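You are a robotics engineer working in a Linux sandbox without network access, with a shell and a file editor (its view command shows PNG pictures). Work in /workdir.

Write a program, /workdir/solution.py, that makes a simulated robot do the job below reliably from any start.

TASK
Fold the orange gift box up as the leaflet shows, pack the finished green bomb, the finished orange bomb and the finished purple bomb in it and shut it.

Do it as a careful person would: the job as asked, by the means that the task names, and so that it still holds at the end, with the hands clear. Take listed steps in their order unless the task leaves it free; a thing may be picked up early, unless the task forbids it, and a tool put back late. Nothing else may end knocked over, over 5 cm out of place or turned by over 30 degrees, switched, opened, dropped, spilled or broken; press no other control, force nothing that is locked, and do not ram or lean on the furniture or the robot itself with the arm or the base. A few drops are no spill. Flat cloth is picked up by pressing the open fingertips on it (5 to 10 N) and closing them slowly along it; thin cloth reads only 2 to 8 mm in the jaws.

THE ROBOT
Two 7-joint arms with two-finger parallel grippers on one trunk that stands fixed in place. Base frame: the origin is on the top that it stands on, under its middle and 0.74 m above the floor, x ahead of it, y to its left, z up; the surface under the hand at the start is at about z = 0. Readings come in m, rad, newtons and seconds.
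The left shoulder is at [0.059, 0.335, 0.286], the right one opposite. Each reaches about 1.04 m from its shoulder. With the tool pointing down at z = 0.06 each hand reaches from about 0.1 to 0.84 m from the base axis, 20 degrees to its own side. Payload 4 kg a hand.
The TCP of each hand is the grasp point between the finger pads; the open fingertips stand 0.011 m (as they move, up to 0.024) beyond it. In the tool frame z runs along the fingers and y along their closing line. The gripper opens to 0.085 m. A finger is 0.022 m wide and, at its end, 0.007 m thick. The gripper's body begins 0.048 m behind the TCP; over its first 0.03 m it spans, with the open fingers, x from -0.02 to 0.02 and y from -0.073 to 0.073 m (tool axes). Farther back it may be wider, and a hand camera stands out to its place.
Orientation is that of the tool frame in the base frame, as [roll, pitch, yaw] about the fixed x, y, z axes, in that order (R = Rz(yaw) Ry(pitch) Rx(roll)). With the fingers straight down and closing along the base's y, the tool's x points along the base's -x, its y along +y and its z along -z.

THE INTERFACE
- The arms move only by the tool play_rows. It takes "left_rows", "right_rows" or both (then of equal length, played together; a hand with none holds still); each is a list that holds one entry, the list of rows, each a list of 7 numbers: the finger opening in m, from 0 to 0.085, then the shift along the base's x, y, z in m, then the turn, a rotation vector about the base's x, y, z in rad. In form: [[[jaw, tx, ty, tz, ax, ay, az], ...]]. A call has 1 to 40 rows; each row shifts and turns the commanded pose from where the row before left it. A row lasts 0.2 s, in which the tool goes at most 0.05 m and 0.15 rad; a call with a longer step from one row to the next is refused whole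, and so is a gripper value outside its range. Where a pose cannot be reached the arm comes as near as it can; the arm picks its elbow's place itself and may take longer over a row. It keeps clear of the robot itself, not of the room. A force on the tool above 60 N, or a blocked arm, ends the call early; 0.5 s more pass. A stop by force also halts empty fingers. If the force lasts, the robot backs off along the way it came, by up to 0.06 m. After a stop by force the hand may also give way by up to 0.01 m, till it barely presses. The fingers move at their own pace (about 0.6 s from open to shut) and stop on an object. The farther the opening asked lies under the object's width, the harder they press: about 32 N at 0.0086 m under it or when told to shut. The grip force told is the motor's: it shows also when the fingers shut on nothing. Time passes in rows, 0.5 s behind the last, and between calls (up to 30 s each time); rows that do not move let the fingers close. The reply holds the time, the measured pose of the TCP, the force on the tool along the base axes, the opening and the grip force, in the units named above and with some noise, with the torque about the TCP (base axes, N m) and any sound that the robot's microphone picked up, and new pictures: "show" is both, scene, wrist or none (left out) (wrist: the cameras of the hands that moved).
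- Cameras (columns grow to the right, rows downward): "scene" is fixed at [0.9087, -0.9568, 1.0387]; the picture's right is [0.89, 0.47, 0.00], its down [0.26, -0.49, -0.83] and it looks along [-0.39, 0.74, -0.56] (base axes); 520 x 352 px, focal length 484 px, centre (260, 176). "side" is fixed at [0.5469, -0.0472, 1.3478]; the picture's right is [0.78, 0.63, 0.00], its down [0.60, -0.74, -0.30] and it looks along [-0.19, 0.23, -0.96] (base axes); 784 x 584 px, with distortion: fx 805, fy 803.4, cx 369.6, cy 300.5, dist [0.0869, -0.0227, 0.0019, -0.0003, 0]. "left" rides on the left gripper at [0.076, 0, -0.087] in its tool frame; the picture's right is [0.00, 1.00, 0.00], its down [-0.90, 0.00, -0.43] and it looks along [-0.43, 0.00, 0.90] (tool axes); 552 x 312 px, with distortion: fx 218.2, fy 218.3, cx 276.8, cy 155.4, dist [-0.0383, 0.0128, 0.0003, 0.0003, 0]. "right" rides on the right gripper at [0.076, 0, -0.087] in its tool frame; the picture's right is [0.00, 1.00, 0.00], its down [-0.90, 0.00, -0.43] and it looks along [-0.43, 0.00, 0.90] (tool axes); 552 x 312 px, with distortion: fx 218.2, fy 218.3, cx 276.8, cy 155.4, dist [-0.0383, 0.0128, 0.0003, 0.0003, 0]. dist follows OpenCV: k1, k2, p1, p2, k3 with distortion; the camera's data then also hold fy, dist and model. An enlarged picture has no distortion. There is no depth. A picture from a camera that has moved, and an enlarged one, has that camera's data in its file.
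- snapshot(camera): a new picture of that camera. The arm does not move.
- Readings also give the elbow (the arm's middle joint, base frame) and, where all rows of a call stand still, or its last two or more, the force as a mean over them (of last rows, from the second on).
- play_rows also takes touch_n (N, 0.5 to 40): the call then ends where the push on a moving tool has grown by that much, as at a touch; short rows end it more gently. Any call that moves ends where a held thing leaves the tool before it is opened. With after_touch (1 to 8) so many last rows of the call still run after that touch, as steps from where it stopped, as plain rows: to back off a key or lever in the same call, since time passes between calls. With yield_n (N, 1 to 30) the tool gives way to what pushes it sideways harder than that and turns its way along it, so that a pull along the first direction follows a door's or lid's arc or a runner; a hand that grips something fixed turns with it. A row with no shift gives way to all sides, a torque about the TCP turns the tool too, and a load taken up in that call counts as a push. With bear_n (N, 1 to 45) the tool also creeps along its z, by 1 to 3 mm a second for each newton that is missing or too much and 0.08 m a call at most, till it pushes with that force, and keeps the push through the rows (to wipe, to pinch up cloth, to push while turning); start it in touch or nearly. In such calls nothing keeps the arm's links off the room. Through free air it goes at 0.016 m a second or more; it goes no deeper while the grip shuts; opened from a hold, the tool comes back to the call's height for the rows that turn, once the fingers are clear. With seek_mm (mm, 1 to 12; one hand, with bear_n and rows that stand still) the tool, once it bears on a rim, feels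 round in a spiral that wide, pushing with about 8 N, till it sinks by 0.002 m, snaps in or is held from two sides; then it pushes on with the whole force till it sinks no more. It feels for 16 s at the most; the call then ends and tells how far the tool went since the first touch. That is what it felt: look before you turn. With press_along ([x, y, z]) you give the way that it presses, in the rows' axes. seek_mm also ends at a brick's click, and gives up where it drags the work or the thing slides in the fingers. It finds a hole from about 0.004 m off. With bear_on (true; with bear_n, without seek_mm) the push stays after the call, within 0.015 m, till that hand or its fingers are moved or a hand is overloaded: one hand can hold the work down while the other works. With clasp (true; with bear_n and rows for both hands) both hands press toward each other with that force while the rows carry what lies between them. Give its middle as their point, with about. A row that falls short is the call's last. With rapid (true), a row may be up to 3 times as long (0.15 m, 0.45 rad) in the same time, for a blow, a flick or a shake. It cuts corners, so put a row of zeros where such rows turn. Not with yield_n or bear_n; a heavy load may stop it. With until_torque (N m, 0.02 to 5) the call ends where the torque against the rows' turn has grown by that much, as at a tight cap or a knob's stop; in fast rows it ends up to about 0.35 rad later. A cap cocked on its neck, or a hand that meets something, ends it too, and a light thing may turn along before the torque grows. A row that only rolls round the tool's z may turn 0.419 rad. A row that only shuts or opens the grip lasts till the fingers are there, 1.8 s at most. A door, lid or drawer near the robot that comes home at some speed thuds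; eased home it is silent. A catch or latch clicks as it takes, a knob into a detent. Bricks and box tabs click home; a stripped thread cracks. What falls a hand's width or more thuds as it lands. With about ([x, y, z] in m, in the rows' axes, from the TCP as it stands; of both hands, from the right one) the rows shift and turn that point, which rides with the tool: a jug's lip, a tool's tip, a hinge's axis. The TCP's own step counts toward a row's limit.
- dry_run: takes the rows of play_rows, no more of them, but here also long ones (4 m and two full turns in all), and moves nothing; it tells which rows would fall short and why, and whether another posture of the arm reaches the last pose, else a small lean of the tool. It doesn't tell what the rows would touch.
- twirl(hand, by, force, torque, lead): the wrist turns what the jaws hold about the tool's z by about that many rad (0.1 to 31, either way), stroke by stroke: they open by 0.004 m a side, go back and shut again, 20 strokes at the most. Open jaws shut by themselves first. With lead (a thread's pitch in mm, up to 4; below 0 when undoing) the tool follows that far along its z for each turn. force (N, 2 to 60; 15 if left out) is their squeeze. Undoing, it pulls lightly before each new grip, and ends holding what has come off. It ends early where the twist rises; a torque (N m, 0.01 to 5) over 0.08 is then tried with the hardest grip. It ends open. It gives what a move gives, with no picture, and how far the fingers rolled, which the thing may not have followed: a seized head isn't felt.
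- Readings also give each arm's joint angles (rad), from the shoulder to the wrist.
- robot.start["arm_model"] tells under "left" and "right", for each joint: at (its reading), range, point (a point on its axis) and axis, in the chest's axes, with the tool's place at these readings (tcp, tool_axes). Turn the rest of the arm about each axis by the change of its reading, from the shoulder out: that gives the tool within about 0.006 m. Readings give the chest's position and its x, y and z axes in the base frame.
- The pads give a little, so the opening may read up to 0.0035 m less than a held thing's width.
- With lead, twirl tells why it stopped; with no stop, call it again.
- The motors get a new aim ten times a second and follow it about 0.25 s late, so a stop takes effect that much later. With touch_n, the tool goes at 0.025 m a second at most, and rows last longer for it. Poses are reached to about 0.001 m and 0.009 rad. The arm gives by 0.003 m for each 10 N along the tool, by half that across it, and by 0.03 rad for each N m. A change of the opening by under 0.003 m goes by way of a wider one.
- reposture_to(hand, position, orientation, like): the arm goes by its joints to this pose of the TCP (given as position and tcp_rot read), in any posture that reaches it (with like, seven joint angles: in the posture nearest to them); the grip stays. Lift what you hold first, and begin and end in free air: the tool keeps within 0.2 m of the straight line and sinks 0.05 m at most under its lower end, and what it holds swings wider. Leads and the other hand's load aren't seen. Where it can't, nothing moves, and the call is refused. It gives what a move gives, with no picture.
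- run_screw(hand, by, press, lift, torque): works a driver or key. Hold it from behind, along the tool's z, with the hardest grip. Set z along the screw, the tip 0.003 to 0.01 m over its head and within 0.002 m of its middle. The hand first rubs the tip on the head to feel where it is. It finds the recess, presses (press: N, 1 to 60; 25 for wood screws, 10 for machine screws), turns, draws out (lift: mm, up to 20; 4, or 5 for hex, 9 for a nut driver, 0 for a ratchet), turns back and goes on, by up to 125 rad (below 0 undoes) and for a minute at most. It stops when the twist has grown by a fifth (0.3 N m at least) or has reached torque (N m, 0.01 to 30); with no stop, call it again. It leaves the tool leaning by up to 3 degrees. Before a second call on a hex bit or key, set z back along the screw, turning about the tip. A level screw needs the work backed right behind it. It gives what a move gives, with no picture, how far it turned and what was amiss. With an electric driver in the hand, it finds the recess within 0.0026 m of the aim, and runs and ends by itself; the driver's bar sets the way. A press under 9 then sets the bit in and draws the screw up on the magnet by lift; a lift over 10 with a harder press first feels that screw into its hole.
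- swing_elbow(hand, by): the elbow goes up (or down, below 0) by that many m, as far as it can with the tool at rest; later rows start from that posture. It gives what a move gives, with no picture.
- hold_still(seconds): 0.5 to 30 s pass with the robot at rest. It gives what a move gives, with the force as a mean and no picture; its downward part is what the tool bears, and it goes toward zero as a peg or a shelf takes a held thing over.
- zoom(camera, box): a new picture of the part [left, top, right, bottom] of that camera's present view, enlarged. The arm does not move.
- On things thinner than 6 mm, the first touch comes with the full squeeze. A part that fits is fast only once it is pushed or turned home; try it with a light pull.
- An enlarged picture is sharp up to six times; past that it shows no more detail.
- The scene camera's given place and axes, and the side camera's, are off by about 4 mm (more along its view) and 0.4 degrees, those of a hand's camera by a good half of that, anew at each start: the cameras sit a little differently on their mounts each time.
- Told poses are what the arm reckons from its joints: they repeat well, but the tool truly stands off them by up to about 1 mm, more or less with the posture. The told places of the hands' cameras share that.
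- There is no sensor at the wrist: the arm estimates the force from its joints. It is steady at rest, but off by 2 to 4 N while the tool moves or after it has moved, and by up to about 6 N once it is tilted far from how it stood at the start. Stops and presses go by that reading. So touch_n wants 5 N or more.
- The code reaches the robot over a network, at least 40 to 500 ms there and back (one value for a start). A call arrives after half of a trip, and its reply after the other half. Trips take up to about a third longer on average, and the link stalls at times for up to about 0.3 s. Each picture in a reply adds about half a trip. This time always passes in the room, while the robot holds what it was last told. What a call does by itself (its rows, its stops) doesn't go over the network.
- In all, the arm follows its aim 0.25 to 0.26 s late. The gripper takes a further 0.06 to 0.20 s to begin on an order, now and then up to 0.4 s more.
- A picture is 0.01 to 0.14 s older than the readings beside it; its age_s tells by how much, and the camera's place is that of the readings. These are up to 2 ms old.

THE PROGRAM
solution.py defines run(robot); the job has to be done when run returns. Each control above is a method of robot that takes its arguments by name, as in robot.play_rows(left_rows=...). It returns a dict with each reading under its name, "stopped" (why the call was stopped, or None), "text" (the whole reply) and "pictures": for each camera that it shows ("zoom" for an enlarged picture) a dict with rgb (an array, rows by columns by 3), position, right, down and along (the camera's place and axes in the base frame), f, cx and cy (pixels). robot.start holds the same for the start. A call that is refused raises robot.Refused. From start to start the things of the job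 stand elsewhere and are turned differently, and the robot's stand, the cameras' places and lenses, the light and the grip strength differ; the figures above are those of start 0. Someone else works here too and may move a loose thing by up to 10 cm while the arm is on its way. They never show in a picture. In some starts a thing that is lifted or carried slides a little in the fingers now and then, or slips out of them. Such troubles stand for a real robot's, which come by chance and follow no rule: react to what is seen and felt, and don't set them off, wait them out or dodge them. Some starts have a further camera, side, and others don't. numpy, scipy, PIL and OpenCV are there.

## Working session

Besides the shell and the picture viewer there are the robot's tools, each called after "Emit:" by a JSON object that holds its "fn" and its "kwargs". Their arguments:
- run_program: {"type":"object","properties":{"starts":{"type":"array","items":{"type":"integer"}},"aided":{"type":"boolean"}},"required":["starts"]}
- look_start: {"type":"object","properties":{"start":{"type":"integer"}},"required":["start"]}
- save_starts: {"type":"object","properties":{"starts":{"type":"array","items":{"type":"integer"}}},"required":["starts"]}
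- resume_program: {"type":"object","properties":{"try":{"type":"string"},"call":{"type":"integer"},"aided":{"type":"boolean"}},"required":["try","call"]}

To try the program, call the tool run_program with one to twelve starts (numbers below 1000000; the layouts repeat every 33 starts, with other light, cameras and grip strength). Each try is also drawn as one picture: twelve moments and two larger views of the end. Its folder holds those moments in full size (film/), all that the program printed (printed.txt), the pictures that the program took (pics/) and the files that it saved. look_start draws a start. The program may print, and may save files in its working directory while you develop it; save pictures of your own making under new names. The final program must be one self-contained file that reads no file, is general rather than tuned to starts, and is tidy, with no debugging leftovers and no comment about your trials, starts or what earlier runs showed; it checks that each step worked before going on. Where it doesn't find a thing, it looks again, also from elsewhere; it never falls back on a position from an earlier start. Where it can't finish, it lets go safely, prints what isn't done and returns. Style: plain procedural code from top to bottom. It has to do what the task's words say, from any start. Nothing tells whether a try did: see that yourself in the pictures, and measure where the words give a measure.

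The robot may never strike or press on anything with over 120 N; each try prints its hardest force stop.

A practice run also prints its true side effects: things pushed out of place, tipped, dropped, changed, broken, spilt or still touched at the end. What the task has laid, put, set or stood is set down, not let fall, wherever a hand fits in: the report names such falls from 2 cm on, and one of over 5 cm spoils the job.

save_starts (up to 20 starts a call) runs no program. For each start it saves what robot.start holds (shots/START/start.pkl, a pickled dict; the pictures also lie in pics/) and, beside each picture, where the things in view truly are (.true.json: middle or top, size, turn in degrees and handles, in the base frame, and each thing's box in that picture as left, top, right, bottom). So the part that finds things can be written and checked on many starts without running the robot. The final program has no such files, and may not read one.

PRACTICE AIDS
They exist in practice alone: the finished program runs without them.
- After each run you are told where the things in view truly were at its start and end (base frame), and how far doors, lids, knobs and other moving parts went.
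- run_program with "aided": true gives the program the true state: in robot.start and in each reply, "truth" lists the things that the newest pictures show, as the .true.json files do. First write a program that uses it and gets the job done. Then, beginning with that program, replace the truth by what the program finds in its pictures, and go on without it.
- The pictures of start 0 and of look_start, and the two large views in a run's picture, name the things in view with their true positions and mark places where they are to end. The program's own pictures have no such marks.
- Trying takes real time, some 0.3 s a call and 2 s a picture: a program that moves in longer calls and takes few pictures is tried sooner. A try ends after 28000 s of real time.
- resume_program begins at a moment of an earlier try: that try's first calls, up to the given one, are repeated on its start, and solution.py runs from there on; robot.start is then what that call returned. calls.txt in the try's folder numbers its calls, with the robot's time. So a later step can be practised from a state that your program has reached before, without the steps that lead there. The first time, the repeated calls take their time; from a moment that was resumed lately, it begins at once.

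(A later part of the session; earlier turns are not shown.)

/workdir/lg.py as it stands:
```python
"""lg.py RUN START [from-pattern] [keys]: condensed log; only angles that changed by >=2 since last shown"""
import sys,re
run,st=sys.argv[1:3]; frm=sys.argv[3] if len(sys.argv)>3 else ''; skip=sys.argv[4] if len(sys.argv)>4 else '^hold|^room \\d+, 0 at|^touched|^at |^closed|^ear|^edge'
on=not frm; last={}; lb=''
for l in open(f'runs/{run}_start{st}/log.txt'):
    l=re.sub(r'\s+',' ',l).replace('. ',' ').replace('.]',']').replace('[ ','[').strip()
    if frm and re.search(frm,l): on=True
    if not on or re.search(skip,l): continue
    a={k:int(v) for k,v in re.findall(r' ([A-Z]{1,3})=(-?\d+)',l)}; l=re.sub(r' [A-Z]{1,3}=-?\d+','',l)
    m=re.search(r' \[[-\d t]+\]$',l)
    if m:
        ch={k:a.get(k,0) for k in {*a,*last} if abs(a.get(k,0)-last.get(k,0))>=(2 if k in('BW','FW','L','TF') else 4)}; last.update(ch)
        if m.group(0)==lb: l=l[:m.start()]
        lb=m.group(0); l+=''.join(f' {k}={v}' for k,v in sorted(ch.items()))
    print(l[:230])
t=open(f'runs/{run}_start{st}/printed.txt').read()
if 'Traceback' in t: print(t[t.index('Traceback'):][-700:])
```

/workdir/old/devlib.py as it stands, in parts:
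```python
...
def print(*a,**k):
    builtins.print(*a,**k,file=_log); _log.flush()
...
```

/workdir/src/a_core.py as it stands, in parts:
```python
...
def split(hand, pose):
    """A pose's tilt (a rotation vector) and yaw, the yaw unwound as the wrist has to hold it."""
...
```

```bash
cd /workdir && grep -n -A12 "grip green" runs/061_start100/log.txt | cut -c1-120 | grep -v look | head -50; grep -n "held thing" runs/061_start100/calls.txt | head; tail -5 runs/061_start100/calls.txt; ls runs/061_start100/pics | sed -n '95,112p'
```

```text
132:grip green right 0 -19  [394 -156 91] BW=86 FW=90 L=-21 LBE=89 LFE=90 LIW=87 LLW=99 LOW=90 LWT=92 RBE=89 RFE=90 RIW=
133-  #99 bomb green 0.69 [278.  144.   37.5] err [ 2.  -4.  -0.5]
134-  #100 bomb green 0.76 [278.  145.   37.5] err [ 2.  -3.  -0.5]
135-closed 0.2 r [305 113 33] F[ 1 1 -2] g52 [394 -156 91] BW=86 FW=90 L=-21 LBE=89 LFE=90 LIW=87 LLW=99 LOW=90 LWT=92 R
136-closed 6.2 r [305 113 33] F[ 0 2 -2] g52 [394 -156 91] BW=86 FW=90 L=-21 LBE=89 LFE=90 LIW=87 LLW=99 LOW=90 LWT=92 R
137-  STOP stopped in row 6 (right hand): the held thing left the tool; the commanded pose is now the measured one 
138-FAILED packing the green bomb: the green bomb was not picked up  [394 -156 91] BW=86 FW=90 L=-21 LBE=89 LFE=90 LIW=8
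139-  STOP stopped in row 1 (right hand): the held thing left the tool; the commanded pose is now the measured one 
141-== packing the green bomb  [394 -156 91] BW=86 FW=90 L=-21 LBE=89 LFE=90 LIW=87 LLW=99 LOW=90 LWT=92 RBE=89 RFE=90 R
142-  #104 bomb green 0.53 [261.  -11.   25.5] err [-1.  -5.  -2.5]
143-room -3, 24 at [ 380. -251.   68.]  [394 -156 91] BW=86 FW=90 L=-21 LBE=89 LFE=90 LIW=87 LLW=99 LOW=90 LWT=92 RBE=89
144-carried to [ 380. -251.   68.] r [ 29 -51 200] F[ 0 2 -1] g30 [385 -240 69] BW=86 FW=90 L=-22 LBE=89 LFE=90 LIW=87 L
--
147:grip green right 0 9  [385 -240 69] BW=86 FW=90 L=-22 LBE=89 LFE=90 LIW=87 LLW=98 LOW=90 LWT=92 RBE=89 RFE=90 RIW=91
148-  #109 bomb green 0.67 [263.   -7.   25.5] err [ 1.  -1.  -2.5]
149-  #110 bomb green 0.65 [262.   -7.   25.5] err [ 0.  -1.  -2.5]
150-closed 13.7 r [174 200 22] F[-1 1 -0] g58 [385 -240 69] BW=86 FW=90 L=-22 LBE=89 LFE=90 LIW=87 LLW=98 LOW=90 LWT=92 
151-FAILED packing the green bomb: the green bomb was not picked up  [385 -240 69] BW=86 FW=90 L=-22 LBE=89 LFE=90 LIW=8
153-== packing the green bomb  [385 -240 69] BW=86 FW=90 L=-22 LBE=89 LFE=90 LIW=87 LLW=98 LOW=90 LWT=92 RBE=89 RFE=90 R
154-  #114 bomb green 0.59 [259.   -7.   25.5] err [-3.  -3.  -2.5]
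156:grip green right 0 -1  [385 -240 69] BW=86 FW=90 L=-22 LBE=89 LFE=90 LIW=87 LLW=98 LOW=90 LWT=92 RBE=89 RFE=90 RIW=9
157-  #117 bomb green 0.64 [263.   -4.   25.5] err [ 1.   0.  -2.5]
158-  #118 bomb green 0.67 [260.   -5.   25.5] err [-2.  -1.  -2.5]
159-closed 12.8 r [175 202 23] F[-1 1 -0] g58 [385 -240 69] BW=86 FW=90 L=-22 LBE=89 LFE=90 LIW=87 LLW=98 LOW=90 LWT=92 
160-FAILED packing the green bomb: the green bomb was not picked up  [385 -240 69] BW=86 FW=90 L=-22 LBE=89 LFE=90 LIW=8
162-== packing the green bomb  [385 -240 69] BW=86 FW=90 L=-22 LBE=89 LFE=90 LIW=87 LLW=98 LOW=90 LWT=92 RBE=89 RFE=90 R
163-  #122 bomb green 0.57 [258.   -4.   25.5] err [-4.  -3.  -2.5]
165:grip green right 0 -1  [385 -240 69] BW=86 FW=90 L=-22 LBE=89 LFE=90 LIW=87 LLW=98 LOW=90 LWT=92 RBE=89 RFE=90 RIW=9
166-  #125 bomb green 0.65 [262.   -3.   25.5] err [ 0.  -2.  -2.5]
167-  #126 bomb green 0.67 [260.   -3.   25.5] err [-2.  -2.  -2.5]
168-closed 10.9 r [177 203 22] F[ 0 1 -0] g58 [385 -240 69] BW=86 FW=90 L=-22 LBE=89 LFE=90 LIW=87 LLW=98 LOW=90 LWT=92 
169-FAILED packing the green bomb: the green bomb was not picked up  [385 -240 69] BW=86 FW=90 L=-22 LBE=89 LFE=90 LIW=8
171-== packing the green bomb  [385 -240 69] BW=86 FW=90 L=-22 LBE=89 LFE=90 LIW=87 LLW=98 LOW=90 LWT=92 RBE=89 RFE=90 R
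172-  #130 bomb green 0.58 [261.   -3.   25.5] err [-1.  -3.  -2.5]
174:grip green right 0 -1  [385 -240 69] BW=86 FW=90 L=-22 LBE=89 LFE=90 LIW=87 LLW=98 LOW=90 LWT=92 RBE=89 RFE=90 RIW=9
175-  #133 bomb green 0.63 [261.   -3.   25.5] err [-1.  -3.  -2.5]
176-  #134 bomb green 0.67 [260.   -1.   25.5] err [-2.  -1.  -2.5]
177-closed 12.7 r [178 202 23] F[-1 1 -1] g58 [385 -240 69] BW=86 FW=90 L=-22 LBE=89 LFE=90 LIW=87 LLW=98 LOW=90 LWT=92 
178-FAILED packing the green bomb: the green bomb was not picked up  [385 -240 69] BW=86 FW=90 L=-22 LBE=89 LFE=90 LIW=8
180-== packing the green bomb  [385 -240 69] BW=86 FW=90 L=-22 LBE=89 LFE=90 LIW=87 LLW=98 LOW=90 LWT=92 RBE=89 RFE=90 R
181-  #138 bomb green 0.58 [259.   -1.   25.5] err [-3.  -3.  -2.5]
183:grip green right 0 -1  [385 -240 69] BW=86 FW=90 L=-22 LBE=89 LFE=90 LIW=87 LLW=98 LOW=90 LWT=92 RBE=89 RFE=90 RIW=9
184-  #141 bomb green 0.65 [262.    1.   25.5] err [ 0.  -1.  -2.5]
185-  #142 bomb green 0.67 [260.    0.   25.5] err [-2.  -2.  -2.5]
186-closed 13.3 r [179 204 24] F[-1 -0 -0] g58 [385 -240 69] BW=86 FW=90 L=-22 LBE=89 LFE=90 LIW=87 LLW=98 LOW=90 LWT=92
187-FAILED packing the green bomb: the green bomb was not picked up  [385 -240 69] BW=86 FW=90 L=-22 LBE=89 LFE=90 LIW=8
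189-== packing the green bomb  [385 -240 69] BW=86 FW=90 L=-22 LBE=89 LFE=90 LIW=87 LLW=98 LOW=90 LWT=92 RBE=89 RFE=90 R
190-  #146 bomb green 0.59 [262.    0.   25.5] err [ 0.  -3.  -2.5]
192:grip green right 0 -11  [385 -240 69] BW=86 FW=90 L=-22 LBE=89 LFE=90 LIW=87 LLW=98 LOW=90 LWT=92 RBE=89 RFE=90 RIW=
193-  #149 bomb green 0.60 [263.    1.   25.5] err [ 1.  -2.  -2.5]
581 1475.5 s play_rows
582 1477.1 s reposture_to
583 1481.1 s reposture_to
584 1481.3 s zoom
585 1481.6 s zoom
176_right.json
176_right.png
180_left.json
180_left.png
194_left.json
194_left.png
195_right.json
195_right.png
204_left.json
204_left.png
205_right.json
205_right.png
208_left.json
208_left.png
209_right.json
209_right.png
213_right.json
213_right.png
```

View /workdir/runs/061_start100/film.png

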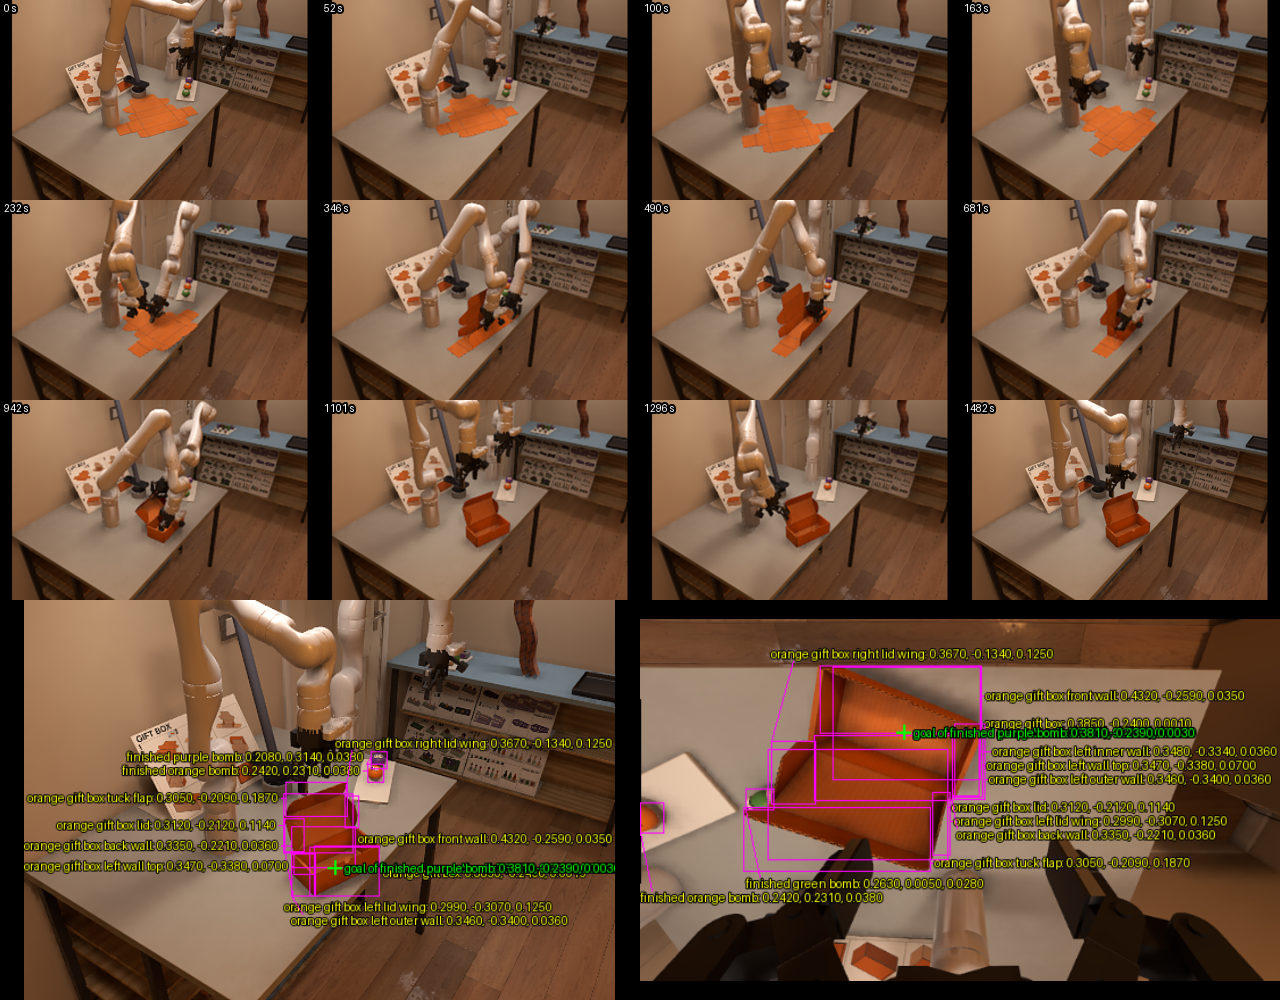

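```bash
cd /workdir && cat mont.py | head -30; python3 - <<'E'
import glob,cv2,numpy as np
f=sorted(glob.glob('runs/061_start100/pics/*.png'),key=lambda s:int(s.split('/')[-1].split('_')[0]))
print(len(f),f[98:112])
ims=[]
for i in (98,99,108,109,116,117):
    im=cv2.imread(f[i]); ims.append(cv2.resize(im[90:250,190:370],None,fx=2.4,fy=2.4,interpolation=cv2.INTER_CUBIC))
cv2.imwrite('m.png',np.vstack([np.hstack(ims[:3]),np.hstack(ims[3:])]))
E
```

```text
import cv2,sys,numpy as np
def mont(files,out,cols=3,scale=1.0,labels=None):
    ims=[cv2.imread(f) if isinstance(f,str) else f for f in files]
    if len({i.shape for i in ims})>1: ims=[cv2.resize(i,(520,int(i.shape[0]*520/i.shape[1])),interpolation=cv2.INTER_AREA) for i in ims]
    h=max(i.shape[0] for i in ims); w=max(i.shape[1] for i in ims)
    rows=(len(ims)+cols-1)//cols
    M=np.zeros((rows*h,cols*w,3),np.uint8)
    for k,i in enumerate(ims):
        i=i.copy()
        lab=labels[k] if labels else (files[k][-28:] if isinstance(files[k],str) else str(k))
        cv2.putText(i,lab,(3,14),0,0.45,(0,255,255),1)
        M[(k//cols)*h:(k//cols)*h+i.shape[0],(k%cols)*w:(k%cols)*w+i.shape[1]]=i
    if scale!=1: M=cv2.resize(M,None,fx=scale,fy=scale,interpolation=cv2.INTER_AREA if scale<1 else cv2.INTER_CUBIC)
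    cv2.imwrite(out,M)
if __name__=='__main__':
    mont(sys.argv[4:],sys.argv[1],int(sys.argv[2]),float(sys.argv[3]))
158 ['runs/061_start100/pics/402_left.png', 'runs/061_start100/pics/403_right.png', 'runs/061_start100/pics/406_left.png', 'runs/061_start100/pics/407_right.png', 'runs/061_start100/pics/412_right.png', 'runs/061_start100/pics/414_right.png', 'runs/061_start100/pics/433_left.png', 'runs/061_start100/pics/434_right.png', 'runs/061_start100/pics/436_left.png', 'runs/061_start100/pics/437_right.png', 'runs/061_start100/pics/446_left.png', 'runs/061_start100/pics/447_right.png', 'runs/061_start100/pics/450_left.png', 'runs/061_start100/pics/451_right.png']
```

View /workdir/m.png

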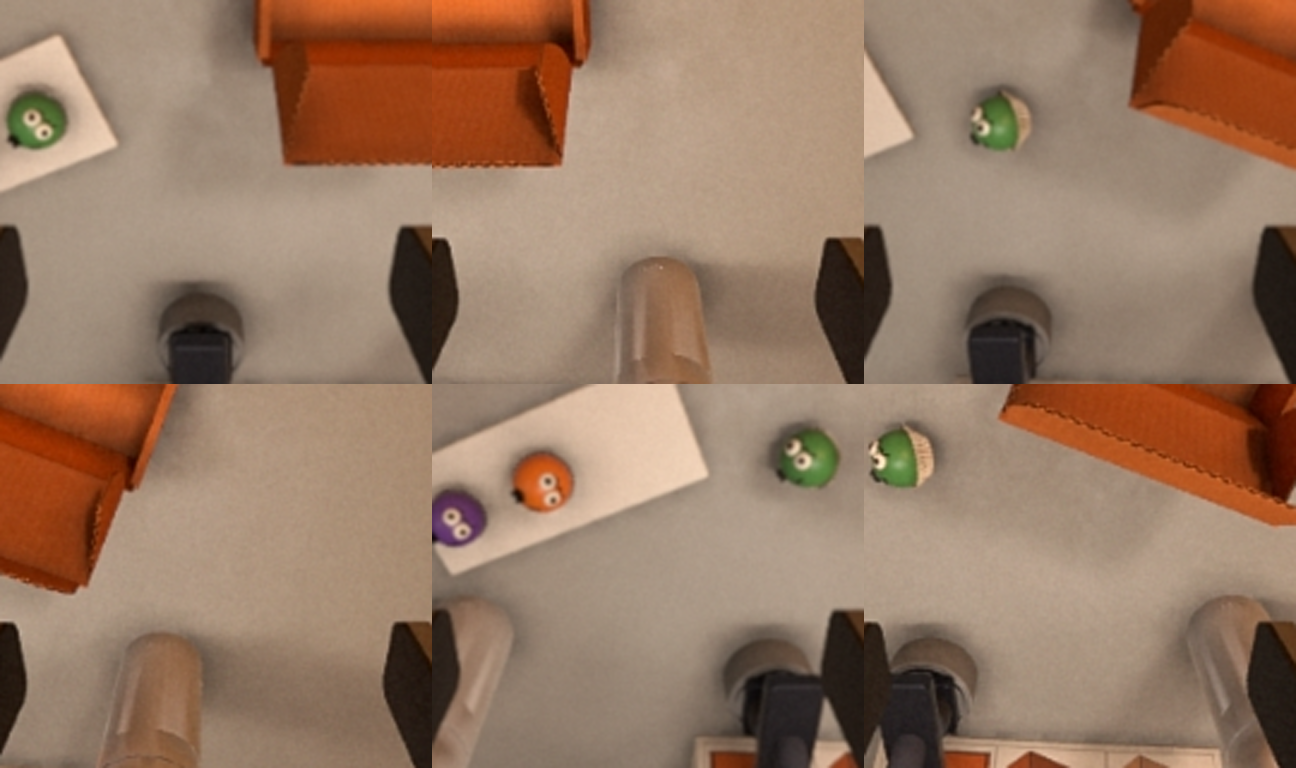

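```bash
cd /workdir && python3 lg.py 061 106 | cut -c1-200 | tail -n +5 | head -90
```

```text
#10 look 0.97 t=36 err[-0.1 -0.9 -0.3]
front crease -1 1 [344 -185 91]
#11 look 0.97 t=43 err[-0.6 -0.5 -0.1]
lifted r [-40 -138 2] F[0 0 0] g0 [344 -187 91] FW=21
#13 look 0.98 t=80 err[0.6 -0 -0.3]/21
== creasing the front wall
#15 look 0.98 t=82 err[0.5 -0.1 -0.3]
#16 look 0.98 t=90 err[-0.8 -0.4 -0.2]
#18 look 0.96 t=108 err[1.5 -0.1 -0.3]/22/23/23
== creasing the back wall [340 -189 91 t23] BW=23
#20 look 0.96 t=110 err[1.2 0 -0.3]
back wall 1 1
#21 look 0.94 t=118 err[0.8 -0 0 ]/0
stood l [112 230 109] F[-0 -2 -1] g0 [342 -189 89] BW=59
held l [50 12 23] F[0 1 6] g0 [343 -190 89] BW=155 LBE=-49 RBE=-49
#23 look 0.94 t=180 err[0.7 -0.9 0.3]/93/1 E++=-22/-26 E-+=-24/-26
== standing the back wall up [341 -188 88] BW=93 LBE=-26 RBE=-26 TF=-4
#25 look 0.95 t=183 err[0.8 -1.1 0.4]
front wall 1 1
#26 look 0.90 t=191 err[1.3 -1.2 0.4]
held l [30 -14 25] F[1 -5 8] g0 [340 -188 89] FW=152 LFE=-36 RFE=-36
#28 look 0.95 t=235 err[0.5 -0.7 -0.4]/91 E+-=-16/-17 E--=-16/-17
== standing the front wall up FW=91 LFE=-17 RFE=-17
#30 look 0.93 t=237 err[0.4 -0.8 -0.4]
#31 look 0.92 t=247 err[-0.1 -0.5 -0.3]
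#33 look 0.93 t=290 err[1 -0.1 -0.6]/84/83 E-+=94/93 E--=95/94
== turning the ears in [341 -190 89] BW=83 FW=84 LBE=93 LFE=94
room -56, 24 at [400 -214 85]
carried to [400 -214 85] r [28 -52 201] F[-0 1 -1] g30 [401 -213 85] FW=90
#35 look 0.99 t=319 err[0.9 -1.1 0.1]
#37 look 0.96 t=325 err[0.2 -1 -0 ]
#38 look 0.94 t=334 err[0.5 -1.1 -0.1]
#40 look 0.93 t=379 err[0.9 -1.1 -0.5]/85/68 E++=101/102 E+-=81/84
== turning the ears in [409 -210 82] BW=68 FW=85 RBE=102 RFE=84
#42 look 0.96 t=382 err[1.2 -0.9 -0.5]
#43 look 0.76 t=392 err[1.7 -0.5 -0.2]
lifted l [268 -22 3] F[1 -2 -1] g0 [411 -211 82] ROW=12 RWT=7
#45 look 0.95 t=436 err[0.3 0.2 -0.6] O+=14/11 T+=0/7 I+=3/1
== creasing a side flap [410 -216 82] BW=70
#47 look 0.95 t=438 err[0.1 -0.1 -0.6]
#48 look 0.77 t=447 err[0.7 -1.7 -0.5]
#50 look 0.94 t=476 err[-0.1 0.1 -0.5]/91/63
#52 look 0.97 t=478 err[-0 0.1 -0.5]
#53 look 0.98 t=488 err[-0.2 -1.5 -0.6]
#55 look 0.97 t=506 err[1 -0.3 -0.1]/90/80
room 7, 27 at [410 -220 89.5] [415 -219 81] BW=80 FW=90 L=17 LFE=76
#57 look 0.96 t=509 err[0.9 -0.1 -0.1]
#58 look 0.97 t=519 err[0.7 -1.3 -0.1]
#60 look 0.97 t=536 err[0.2 -0.4 0 ]/90/86
room 7, 27 at [410 -217 89.5] [417 -218 81] BW=86 L=13
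#62 look 0.97 t=539 err[0.1 -0.5 0 ]
#63 look 0.95 t=548 err[0.2 -1.5 -0.1]
rolled l [102 -9 31] F[-1 -2 -1] g17 [418 -218 81] BW=75 FW=88 RBE=89 RFE=89 RIW=107 ROW=89 RWT=60
down l [106 -9 32] F[1 2 13] g8 [418 -217 81] RIW=123 RWT=56
down l [106 -10 23] F[2 2 16] g8 BW=77
down l [106 -9 13] F[4 3 14] g8 [419 -217 81]
pressed l [101 -10 74] F[0 -0 13] g0 RBE=94 RFE=85 RIW=77 ROW=53 RWT=38
#65 look 0.96 t=597 err[-0.4 0.1 0.3] O+=50/50 T+=7/38 I+=105/74
== rolling a side wall [420 -216 81] RBE=89
room 7, 27 at [410 -217 89.5]
#67 look 0.97 t=601 err[-0.5 -0.1 0.3]
#68 look 0.98 t=610 err[0.1 -1.7 0.2]
#70 look 0.95 t=627 err[0.6 -0.7 0.3]/88/82
room 3, 27 at [410 -217 89.5] BW=82
STOP a pose is out of reach left hand out of reach, approached as far as the arm can: row 8 (row 8: joint 4 at its end (1 is at the shoulder); short by 0.006 m and 0.017 rad)
carried to [410 -217 89.5] l [30 -51 199] F[-1 -2 -0] g30 [410 -216 90] BW=80
#72 look 0.97 t=650 err[0.3 -0.6 -0.4]
#74 look 0.97 t=654 err[0.2 -0.6 -0.6]
#75 look 0.93 t=664 err[0.6 -2.4 -0.8]
#77 look 0.97 t=680 err[-0.3 -0.5 -0.5]/89/85
#79 look 0.97 t=682 err[-0.3 -0.7 -0.5]
#80 look 0.96 t=692 err[0.8 -2.4 -0.8]
#82 look 0.96 t=709 err[0.3 -0.7 -0.5]/89/86
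#84 look 0.97 t=711 err[0.3 -0.6 -0.5]
#85 look 0.95 t=720 err[0.8 -2.3 -0.7]
rolled l [101 -12 33] F[2 -5 -0] g19 [412 -216 90] BW=85 RFE=90 RIW=108 RLW=4 ROW=90 RWT=55
down l [106 -10 33] F[8 1 16] g8 RIW=121 RWT=59
down l [106 -10 23] F[9 1 16] g8
down l [106 -10 15] F[10 2 17] g8
pressed l [100 -10 73] F[-1 -2 8] g0 [413 -216 90] RBE=93 RFE=86 RIW=78 ROW=52 RWT=39
#87 look 0.95 t=763 err[0 -1 -0.3] O+=51/51 T+=8/38 I+=104/74
== rolling a side wall RIW=74
#89 look 0.97 t=766 err[-0 -0.9 -0.3]
#90 look 0.93 t=774 err[0.5 -2.8 -0.4]
#92 look 0.94 t=792 err[0.7 -0.5 -0.2]/88/84
#94 look 0.97 t=794 err[0.5 -0.7 -0.2]
#95 look 0.94 t=803 err[1 -2.2 -0.4]
#97 look 0.96 t=820 err[0.5 -0.6 -0.1]/88/85
#99 look 0.98 t=822 err[0.3 -0.9 -0.1]
#100 look 0.93 t=831 err[0.8 -2.6 -0.3]
```

```bash
cd /workdir && python3 lg.py 061 113 | cut -c1-200 | tail -42; echo; python3 lg.py 061 127 | cut -c1-250 | head -80
```

```text
== creasing the front wall [188 -208 -78]
room -36, 21 at [255 -137 -99.5]
#49 look 0.96 t=535 err[-0.1 0.3 0.5]
front crease -1 1
#50 look 0.94 t=542 err[-0.3 1.9 0.6]
lifted l [-40 -138 3] F[-0 0 2] g0 [190 -205 -79]
#52 look 0.97 t=588 err[-0.8 0.3 0.1]/0
== creasing the front wall [189 -205 -79]
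room -30, 21 at [255 -137 -99.5]
#54 look 0.96 t=595 err[-0.4 0.4 0.2]
front crease -1 1
#55 look 0.96 t=602 err[0.1 1.9 0.3]
lifted l [-40 -139 2] F[-0 1 1] g0 [190 -201 -81] FW=14
#57 look 0.96 t=648 err[0 0.4 0.8]/13
== creasing the front wall [189 -201 -81]
room -27, 21 at [250 -137 -98]
#59 look 0.96 t=656 err[-0.2 0.4 0.7]
#60 look 0.95 t=663 err[-1.1 2 0.7]
#62 look 0.96 t=692 err[0.1 0.2 0.7]/12/0/0
== creasing the back wall [188 -199 -81] FW=12
room -28, 21 at [255 -137 -99.5]
pushed to [197.6 -223.1 -82.1] r [-261 29 130] F[1 -1 2] g0 [195 -217 -82]
#64 look 0.98 t=725 err[-1.1 -0.4 0.3]
pushed to [196.7 -225.1 -81.3] r [-261 -28 130] F[1 -0 2] g0 [196 -220 -82]
#66 look 0.98 t=749 err[-1.1 -0.8 0.5]
pushed to [197.6 -227.7 -82 ] r [-260 28 130] F[0 -1 1] g0 [198 -223 -82]
#68 look 0.98 t=774 err[-0.9 -0.7 0.2]
SOUND heard: thud
pushed to [282.8 -191.4 -116 ] l [-189 -68 129] F[1 -3 1] g0 [409 -373 -157 t177]
#70 look 0.00 t=798 err[-86.4 87.8 41 ]
#72 look 0.00 t=802 err[-86.4 87.8 41 ]/177/12/-0/-0/-0 E++=0/0 E+-=0/-1 W+=0/-0 O+=0/-0 T+=0/-0 I+=0/0 E-+=0/0 E--=0/0 W-=0/0 O-=0/-0 T-=0/-0 I-=0/0
#74 look 0.00 t=827 err[-86.4 87.8 41 ]/177/12/-0/-0/-0 E++=0/0 E+-=0/-1 W+=0/-0 O+=0/-0 T+=0/-0 I+=0/0 E-+=0/0 E--=0/0 W-=0/0 O-=0/-0 T-=0/-0 I-=0/0
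#76 look 0.00 t=854 err[-86.4 87.8 41 ]/177/12/-0/-0/-0 E++=0/0 E+-=0/-1 W+=0/-0 O+=0/-0 T+=0/-0 I+=0/0 E-+=0/0 E--=0/0 W-=0/0 O-=0/-0 T-=0/-0 I-=0/0
#78 look 0.00 t=881 err[-86.4 87.8 41 ]/177/12/-0/-0/-0 E++=0/0 E+-=0/-1 W+=0/-0 O+=0/-0 T+=0/-0 I+=0/0 E-+=0/0 E--=0/0 W-=0/0 O-=0/-0 T-=0/-0 I-=0/0
FAILED creasing the back wall: finding the box again
#80 look 0.01 t=928 err[-86.4 87.8 41 ]/177/12/-0/-0/-0 E++=0/0 E+-=0/-1 W+=0/-0 O+=0/-0 T+=0/-0 I+=0/0 E-+=0/0 E--=0/0 W-=0/0 O-=0/-0 T-=0/-0 I-=0/0
#82 look 0.33 t=955 err[-86.4 87.8 41 ]/177/12/-0/-0/-0 E++=0/0 E+-=0/-1 W+=0/-0 O+=0/-0 T+=0/-0 I+=0/0 E-+=0/0 E--=0/0 W-=0/0 O-=0/-0 T-=0/-0 I-=0/0
#84 look 0.00 t=983 err[-86.4 87.8 41 ]/177/12/-0/-0/-0 E++=0/0 E+-=0/-1 W+=0/-0 O+=0/-0 T+=0/-0 I+=0/0 E-+=0/0 E--=0/0 W-=0/0 O-=0/-0 T-=0/-0 I-=0/0
#86 look 0.00 t=1009 err[-86.4 87.8 41 ]/177/12/-0/-0/-0 E++=0/0 E+-=0/-1 W+=0/-0 O+=0/-0 T+=0/-0 I+=0/0 E-+=0/0 E--=0/0 W-=0/0 O-=0/-0 T-=0/-0 I-=0/0
#88 look 0.00 t=1038 err[-86.4 87.8 41 ]/177/12/-0/-0/-0 E++=0/0 E+-=0/-1 W+=0/-0 O+=0/-0 T+=0/-0 I+=0/0 E-+=0/0 E--=0/0 W-=0/0 O-=0/-0 T-=0/-0 I-=0/0
end
clock 1081.0 {'green': array([-209., -534., 38]), 'orange': array([-236., -448., 38]), 'purple': array([-262., -361., 38])}

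#8 survey 0.97 t=30 err[-0.1 -0.8 -0.3] [([0.9, 0.8, -3.3, 0.1, 1.3, 0.1]), ([1 , -0.5, -3.6, -2 , 2.1, -1.9])]
green [312 306 37.5] 0.55
purple [449 188 37.5] 0.54
orange [383 245 37.5] 0.64
room -61, 25 at [267.5 -120 -103.5] [175 -195 59]
pushed to [115.9 -135.7 95.1] r [228 -62 130] F[1 -1 -0] g0 [102 -133 86]
#10 look 0.96 t=71 err[-0.5 0.1 0 ]
pushed to [103.3 -37.4 110.7] l [-166 -84 130] F[0 0 -1] g0 [115 -47 104]
#12 look 0.96 t=96 err[-0.8 -0.2 -0.3]
pushed to [132.1 -141.1 79 ] r [165 -84 131] F[2 -0 1] g0 [134 -137 83]
#14 look 0.96 t=124 err[-0.5 -0.4 0.3]
pushed to [135.2 -19.7 113.9] l [-167 -84 131] F[2 -0 1] g0 [153 -37 103]
#16 look 0.96 t=152 err[0.2 -0.2 0.3]
pushed to [222.1 12.5 136 ] l [-188 66 131] F[-0 0 1] g0 [228 11 128]
#18 look 0.93 t=182 err[0.4 0.2 -0.3]
pushed to [164 -65.6 136.7] r [79 -136 130] F[0 -1 0] g0 [172 -41 133]
#20 look 0.95 t=207 err[0.7 0.2 0.3]
pushed to [207.5 36.8 166.1] l [-188 64 131] F[1 -1 1] g0 [213 31 158]
#22 look 0.96 t=234 err[-0.1 0.7 -0.5]
pushed to [200.5 72.2 174.4] l [-227 60 131] F[1 -0 -0] g0 [210 63 168]
#24 look 0.95 t=259 err[-0.2 -0.1 0.3]
pushed to [190.4 -30.5 183.7] r [78 -130 129] F[-1 -1 0] g0 [184 -9 177]
#26 look 0.94 t=286 err[0.5 0.6 0.2]
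pushed to [192.3 -67.2 182.5] r [77 -129 130] F[-0 -2 0] g0 [187 -61 -179]
#28 look 0.96 t=311 err[0.1 0.6 -0.4]
pushed to [153.6 17.8 213.4] l [-187 65 130] F[1 -0 1] g0 [149 27 -153]
#30 look 0.97 t=336 err[-0.3 -0.1 0.3]
pushed to [211.9 -51.5 194.6] r [-32 -131 129] F[0 -2 1] g0 [205 -37 -161]
#32 look 0.96 t=363 err[1.3 -0.1 -0.2]
pushed to [184.1 -2.7 214.5] l [-187 66 131] F[-0 -1 1] g0 [188 -5 -152]
#34 look 0.96 t=384 err[0.7 -0 0.2]
pushed to [251.1 -116.9 216 ] r [28 -133 130] F[-2 -2 -1] g0 [237 -96 -148]
#36 look 0.98 t=410 err[1 0.4 0.1]
STOP a pose is out of reach left hand out of reach, approached as far as the arm can: row 2 (row 2: the arm would meet the other arm; short by 0.03 m and 0.0 rad)
FAILED creasing the front wall: a pose is out of reach
#38 look 0.96 t=445 err[0.8 0.4 0.1]
== creasing the front wall
room -42, 25 at [265 -111 -103.5]
STOP a pose is out of reach left hand out of reach, approached as far as the arm can: row 2 (row 2: the arm would meet the other arm; short by 0.012 m and 0.0 rad)
FAILED creasing the front wall: a pose is out of reach
#40 look 0.96 t=486 err[0.6 0.2 0.1]
== creasing the front wall
room -42, 25 at [265 -111 -103.5]
pushed to [198.6 -66.5 234.4] l [-228 65 130] F[-0 -3 2] g0 [203 -63 -135]
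#42 look 0.97 t=517 err[0.9 -0.2 -0.2]
pushed to [223.3 -50.6 228.4] l [168 85 131] F[-1 0 1] g0 [218 -49 -131]
#44 look 0.97 t=539 err[0.4 0.2 -0.3]
pushed to [265.1 -88.2 225 ] r [-30 -137 130] F[-1 -2 0] g0 [264 -87 -135]
#46 look 0.96 t=562 err[0.9 -0.2 -0 ]
pushed to [297.3 -116.1 239.7] l [188 -64 131] F[-1 -0 1] g0 [292 -117 -119]
#48 look 0.97 t=584 err[0.8 -0.8 -0.3]
pushed to [256.6 -110.8 257.6] l [-227 65 130] F[-1 -0 2] g0 [300 -136 -110]
#50 look 0.98 t=603 err[0.7 -1 0.3]
pushed to [306.7 -112 243.7] l [167 -81 132] F[-0 -2 0] g0 [308 -118 -115]
#52 look 0.96 t=625 err[-0 -0.1 -0.2]
pushed to [251 -121.1 265.7] l [-187 67 132] F[-1 -0 2] g0 [306 -122 -112]
#54 look 0.98 t=647 err[0.5 -0.5 -0.2]
SOUND heard: thud, thud
pushed to [218.8 -141.3 280.9] r [-188 65 130] F[-2 0 -0] g0 [804 -309 -169 t180]
#56 look 0.00 t=675 err[-565.7 67.6 89.9]
#58 look 0.00 t=678 err[-565.7 67.6 89.9]/180/0/-0/-1/0 E++=0/0 E+-=0/0 W+=0/0 O+=0/0 T+=0/-0 I+=0/0 E-+=0/0 E--=0/0 W-=0/-0 O-=0/-0 T-=0/0 I-=0/0
#60 look 0.64 t=707 err[-978.6 476.3 -36 ]/180/0/-0/-1/0 E++=0/0 E+-=0/0 W+=0/0 O+=0/0 T+=0/-0 I+=0/0 E-+=52/0 E--=-3/0 W-=0/-0 O-=42/-0 T-=112/0 I-=12/0
STOP a pose is out of reach left hand out of reach, approached as far as the arm can: row 12 (row 12: the arm would meet the robot's body; short by 0.023 m and 0.035 rad)
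STOP a pose is out of reach left hand out of reach, approached as far as the arm can: row 1 (row 1: the arm would meet the robot's body; short by 0.038 m and 0.052 rad)
FAILED creasing the front wall: a pose is out of reach
#62 look 0.41 t=754 err[-978.6 476.3 -36 ]
#64 look 0.68 t=757 err[-974.4 377.4 36.7]/180/0/-0/-1/0 E++=0/0 E+-=0/0 W+=0/0 O+=0/0 T+=0/-0 I+=0/0 E-+=83/0 E--=4/0 W-=120/-0 O-=0/-0 T-=112/0 I-=49/0
== creasing the front wall
room -322, 25 at [207.5 92 123.5]
STOP stopped in row 17 (left hand): the arm was blocked (upper arm on something outside); the commanded pose is now the measured one
FAILED turning the ears in: stopped in row 17 (left hand): the arm was blocked (upper arm on something outside); the commanded pose is now the measured one
#66 look 0.49 t=819 err[-974.4 377.4 36.7]
#68 look 0.77 t=821 err[-921.9 436.7 32.2]/180/0/-0/-1/0 E++=0/0 E+-=0/0 W+=0/0 O+=0/0 T+=0/-0 I+=0/0 E-+=90/0 E--=125/0 W-=120/-0 O-=112/-0 T-=90/0 I-=27/0
== turning the ears in
room -416, 23 at [245 -177 61]
STOP stopped in row 17 (left hand): the arm was blocked (upper arm on something outside); the commanded pose is now the measured one
FAILED turning the ears in: stopped in row 17 (left hand): the arm was blocked (upper arm on something outside); the commanded pose is now the measured one
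#70 look 0.51 t=882 err[-921.9 436.7 32.2]
#72 look 0.73 t=885 err[-920 426.8 34.4]/180/0/-0/-1/0 E++=0/0 E+-=0/0 W+=0/0 O+=0/0 T+=0/-0 I+=0/0 E-+=89/0 E--=123/0 W-=120/-0 O-=112/-0 T-=90/0 I-=18/0
== turning the ears in
```

```bash
cd /workdir && python3 lg.py 061 113 | cut -c1-160 | head -48 | grep -v "look"; ls runs/061_start113/ runs/061_start113/film
```

```text
#8 survey 0.94 t=31 err[-1.2 0 -0.2] [([0.3, 3.1, -2.8, 0 , 1.3, -0.7]), ([-3.1, 0.9, 0.5, -1.2, 1 , -0.8])]
green [390 201 37.5] 0.59
purple [507 65 37.5] 0.62
orange [448 132 37.5] 0.65
room -42, 21 at [252.5 -131 -99.5] [204 -101 58]
pushed to [158.4 -57.6 58.5] l [-30 -136 130] F[1 -1 2] g0 [158 -64 57]
pushed to [203.6 -134.3 24.1] r [190 64 130] F[-2 0 1] g0 [218 -136 32]
pushed to [156.3 -34.7 13.3] l [-81 -132 130] F[1 0 0] g0 [165 -72 19]
pushed to [153.6 -13.7 14.3] l [-80 -132 131] F[1 -0 1] g0 [153 -20 11]
pushed to [135 -103.9 -21.1] l [188 64 131] F[1 1 0] g0 [145 -114 -6]
pushed to [174.1 -17.9 6.8] l [31 -131 131] F[1 -0 1] g0 [173 -28 5]
pushed to [138 -84.8 -24 ] l [229 61 131] F[0 1 1] g0 [152 -81 -13]
pushed to [125 -78.1 -19.4] l [169 -84 131] F[1 -0 -0] g0 [128 -74 -19]
pushed to [171.4 -106.7 -52.5] r [-109 248 130] F[-1 -1 2] g0 [178 -106 -49]
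pushed to [199.6 -156.6 -82.4] l [-105 245 132] F[-1 0 1] g0 [216 -171 -71]
pushed to [150 -199.4 -57.2] l [-44 297 131] F[1 -0 2] g0 [167 -181 -64]
pushed to [185.1 -209.4 -85.1] l [-105 245 132] F[-1 2 0] g0 [190 -215 -75]
front crease -1 1
lifted l [-40 -139 3] F[0 1 1] g0 [190 -213 -76]
== creasing the front wall [189 -213 -76]
room -37, 21 at [255 -137 -99.5]
front crease -1 1
lifted l [-39 -138 3] F[1 1 1] g0 [189 -210 -77]
== creasing the front wall [188 -211 -77]
room -39, 21 at [255 -137 -99.5]
front crease -1 1
lifted l [-39 -138 3] F[0 0 2] g0 [189 -208 -78]
runs/061_start113/:
calls.txt
film
film.png
log.txt
pics
printed.txt
shots.pkl
solution.py

runs/061_start113/film:
00_0s.png
01_51s.png
02_83s.png
03_129s.png
04_171s.png
05_242s.png
06_309s.png
07_440s.png
08_551s.png
09_774s.png
10_927s.png
11_1082s.png
```

View /workdir/runs/061_start113/film.png

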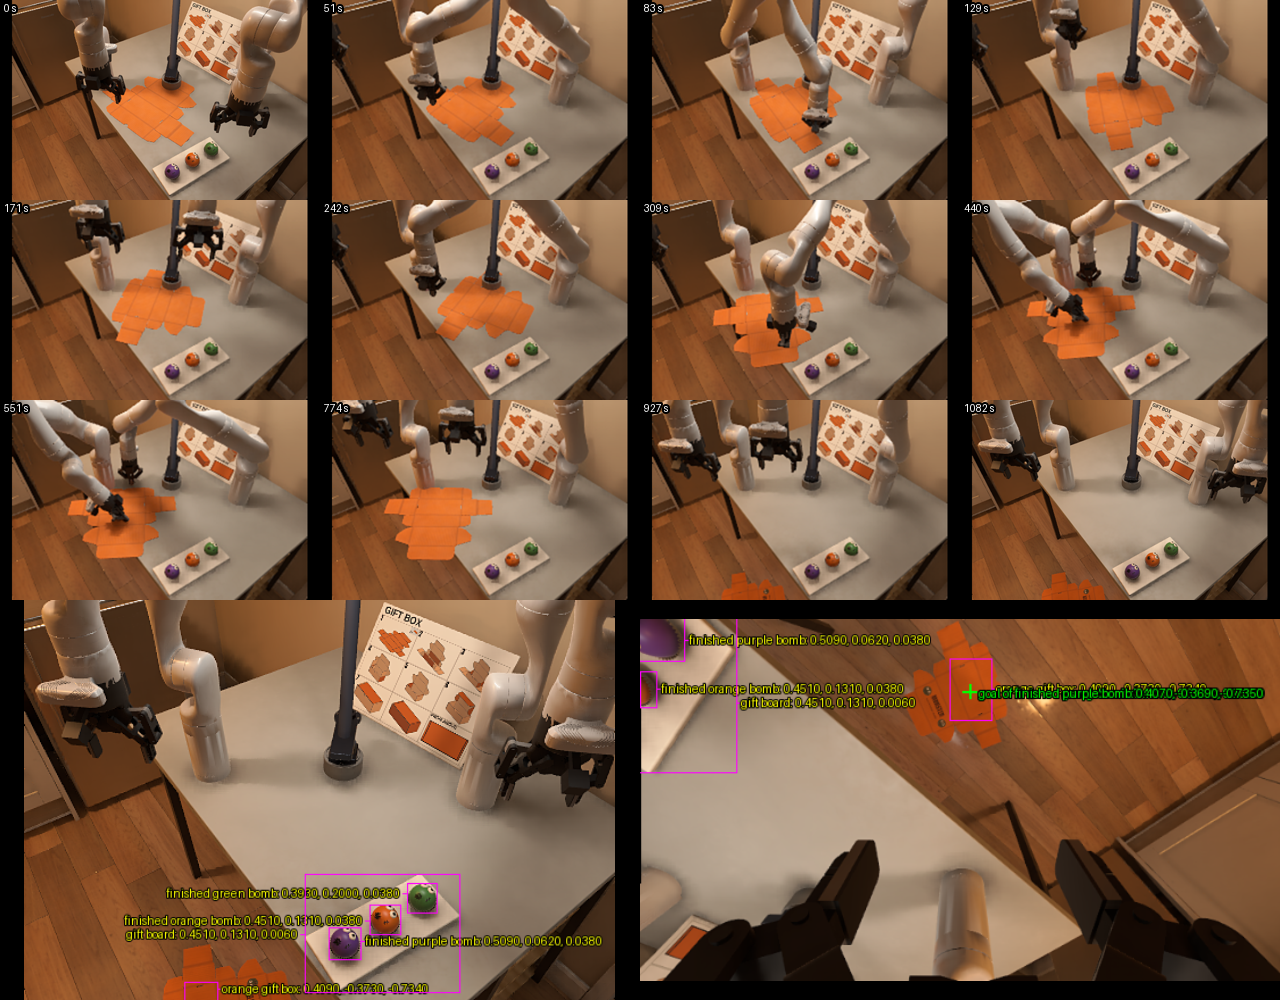

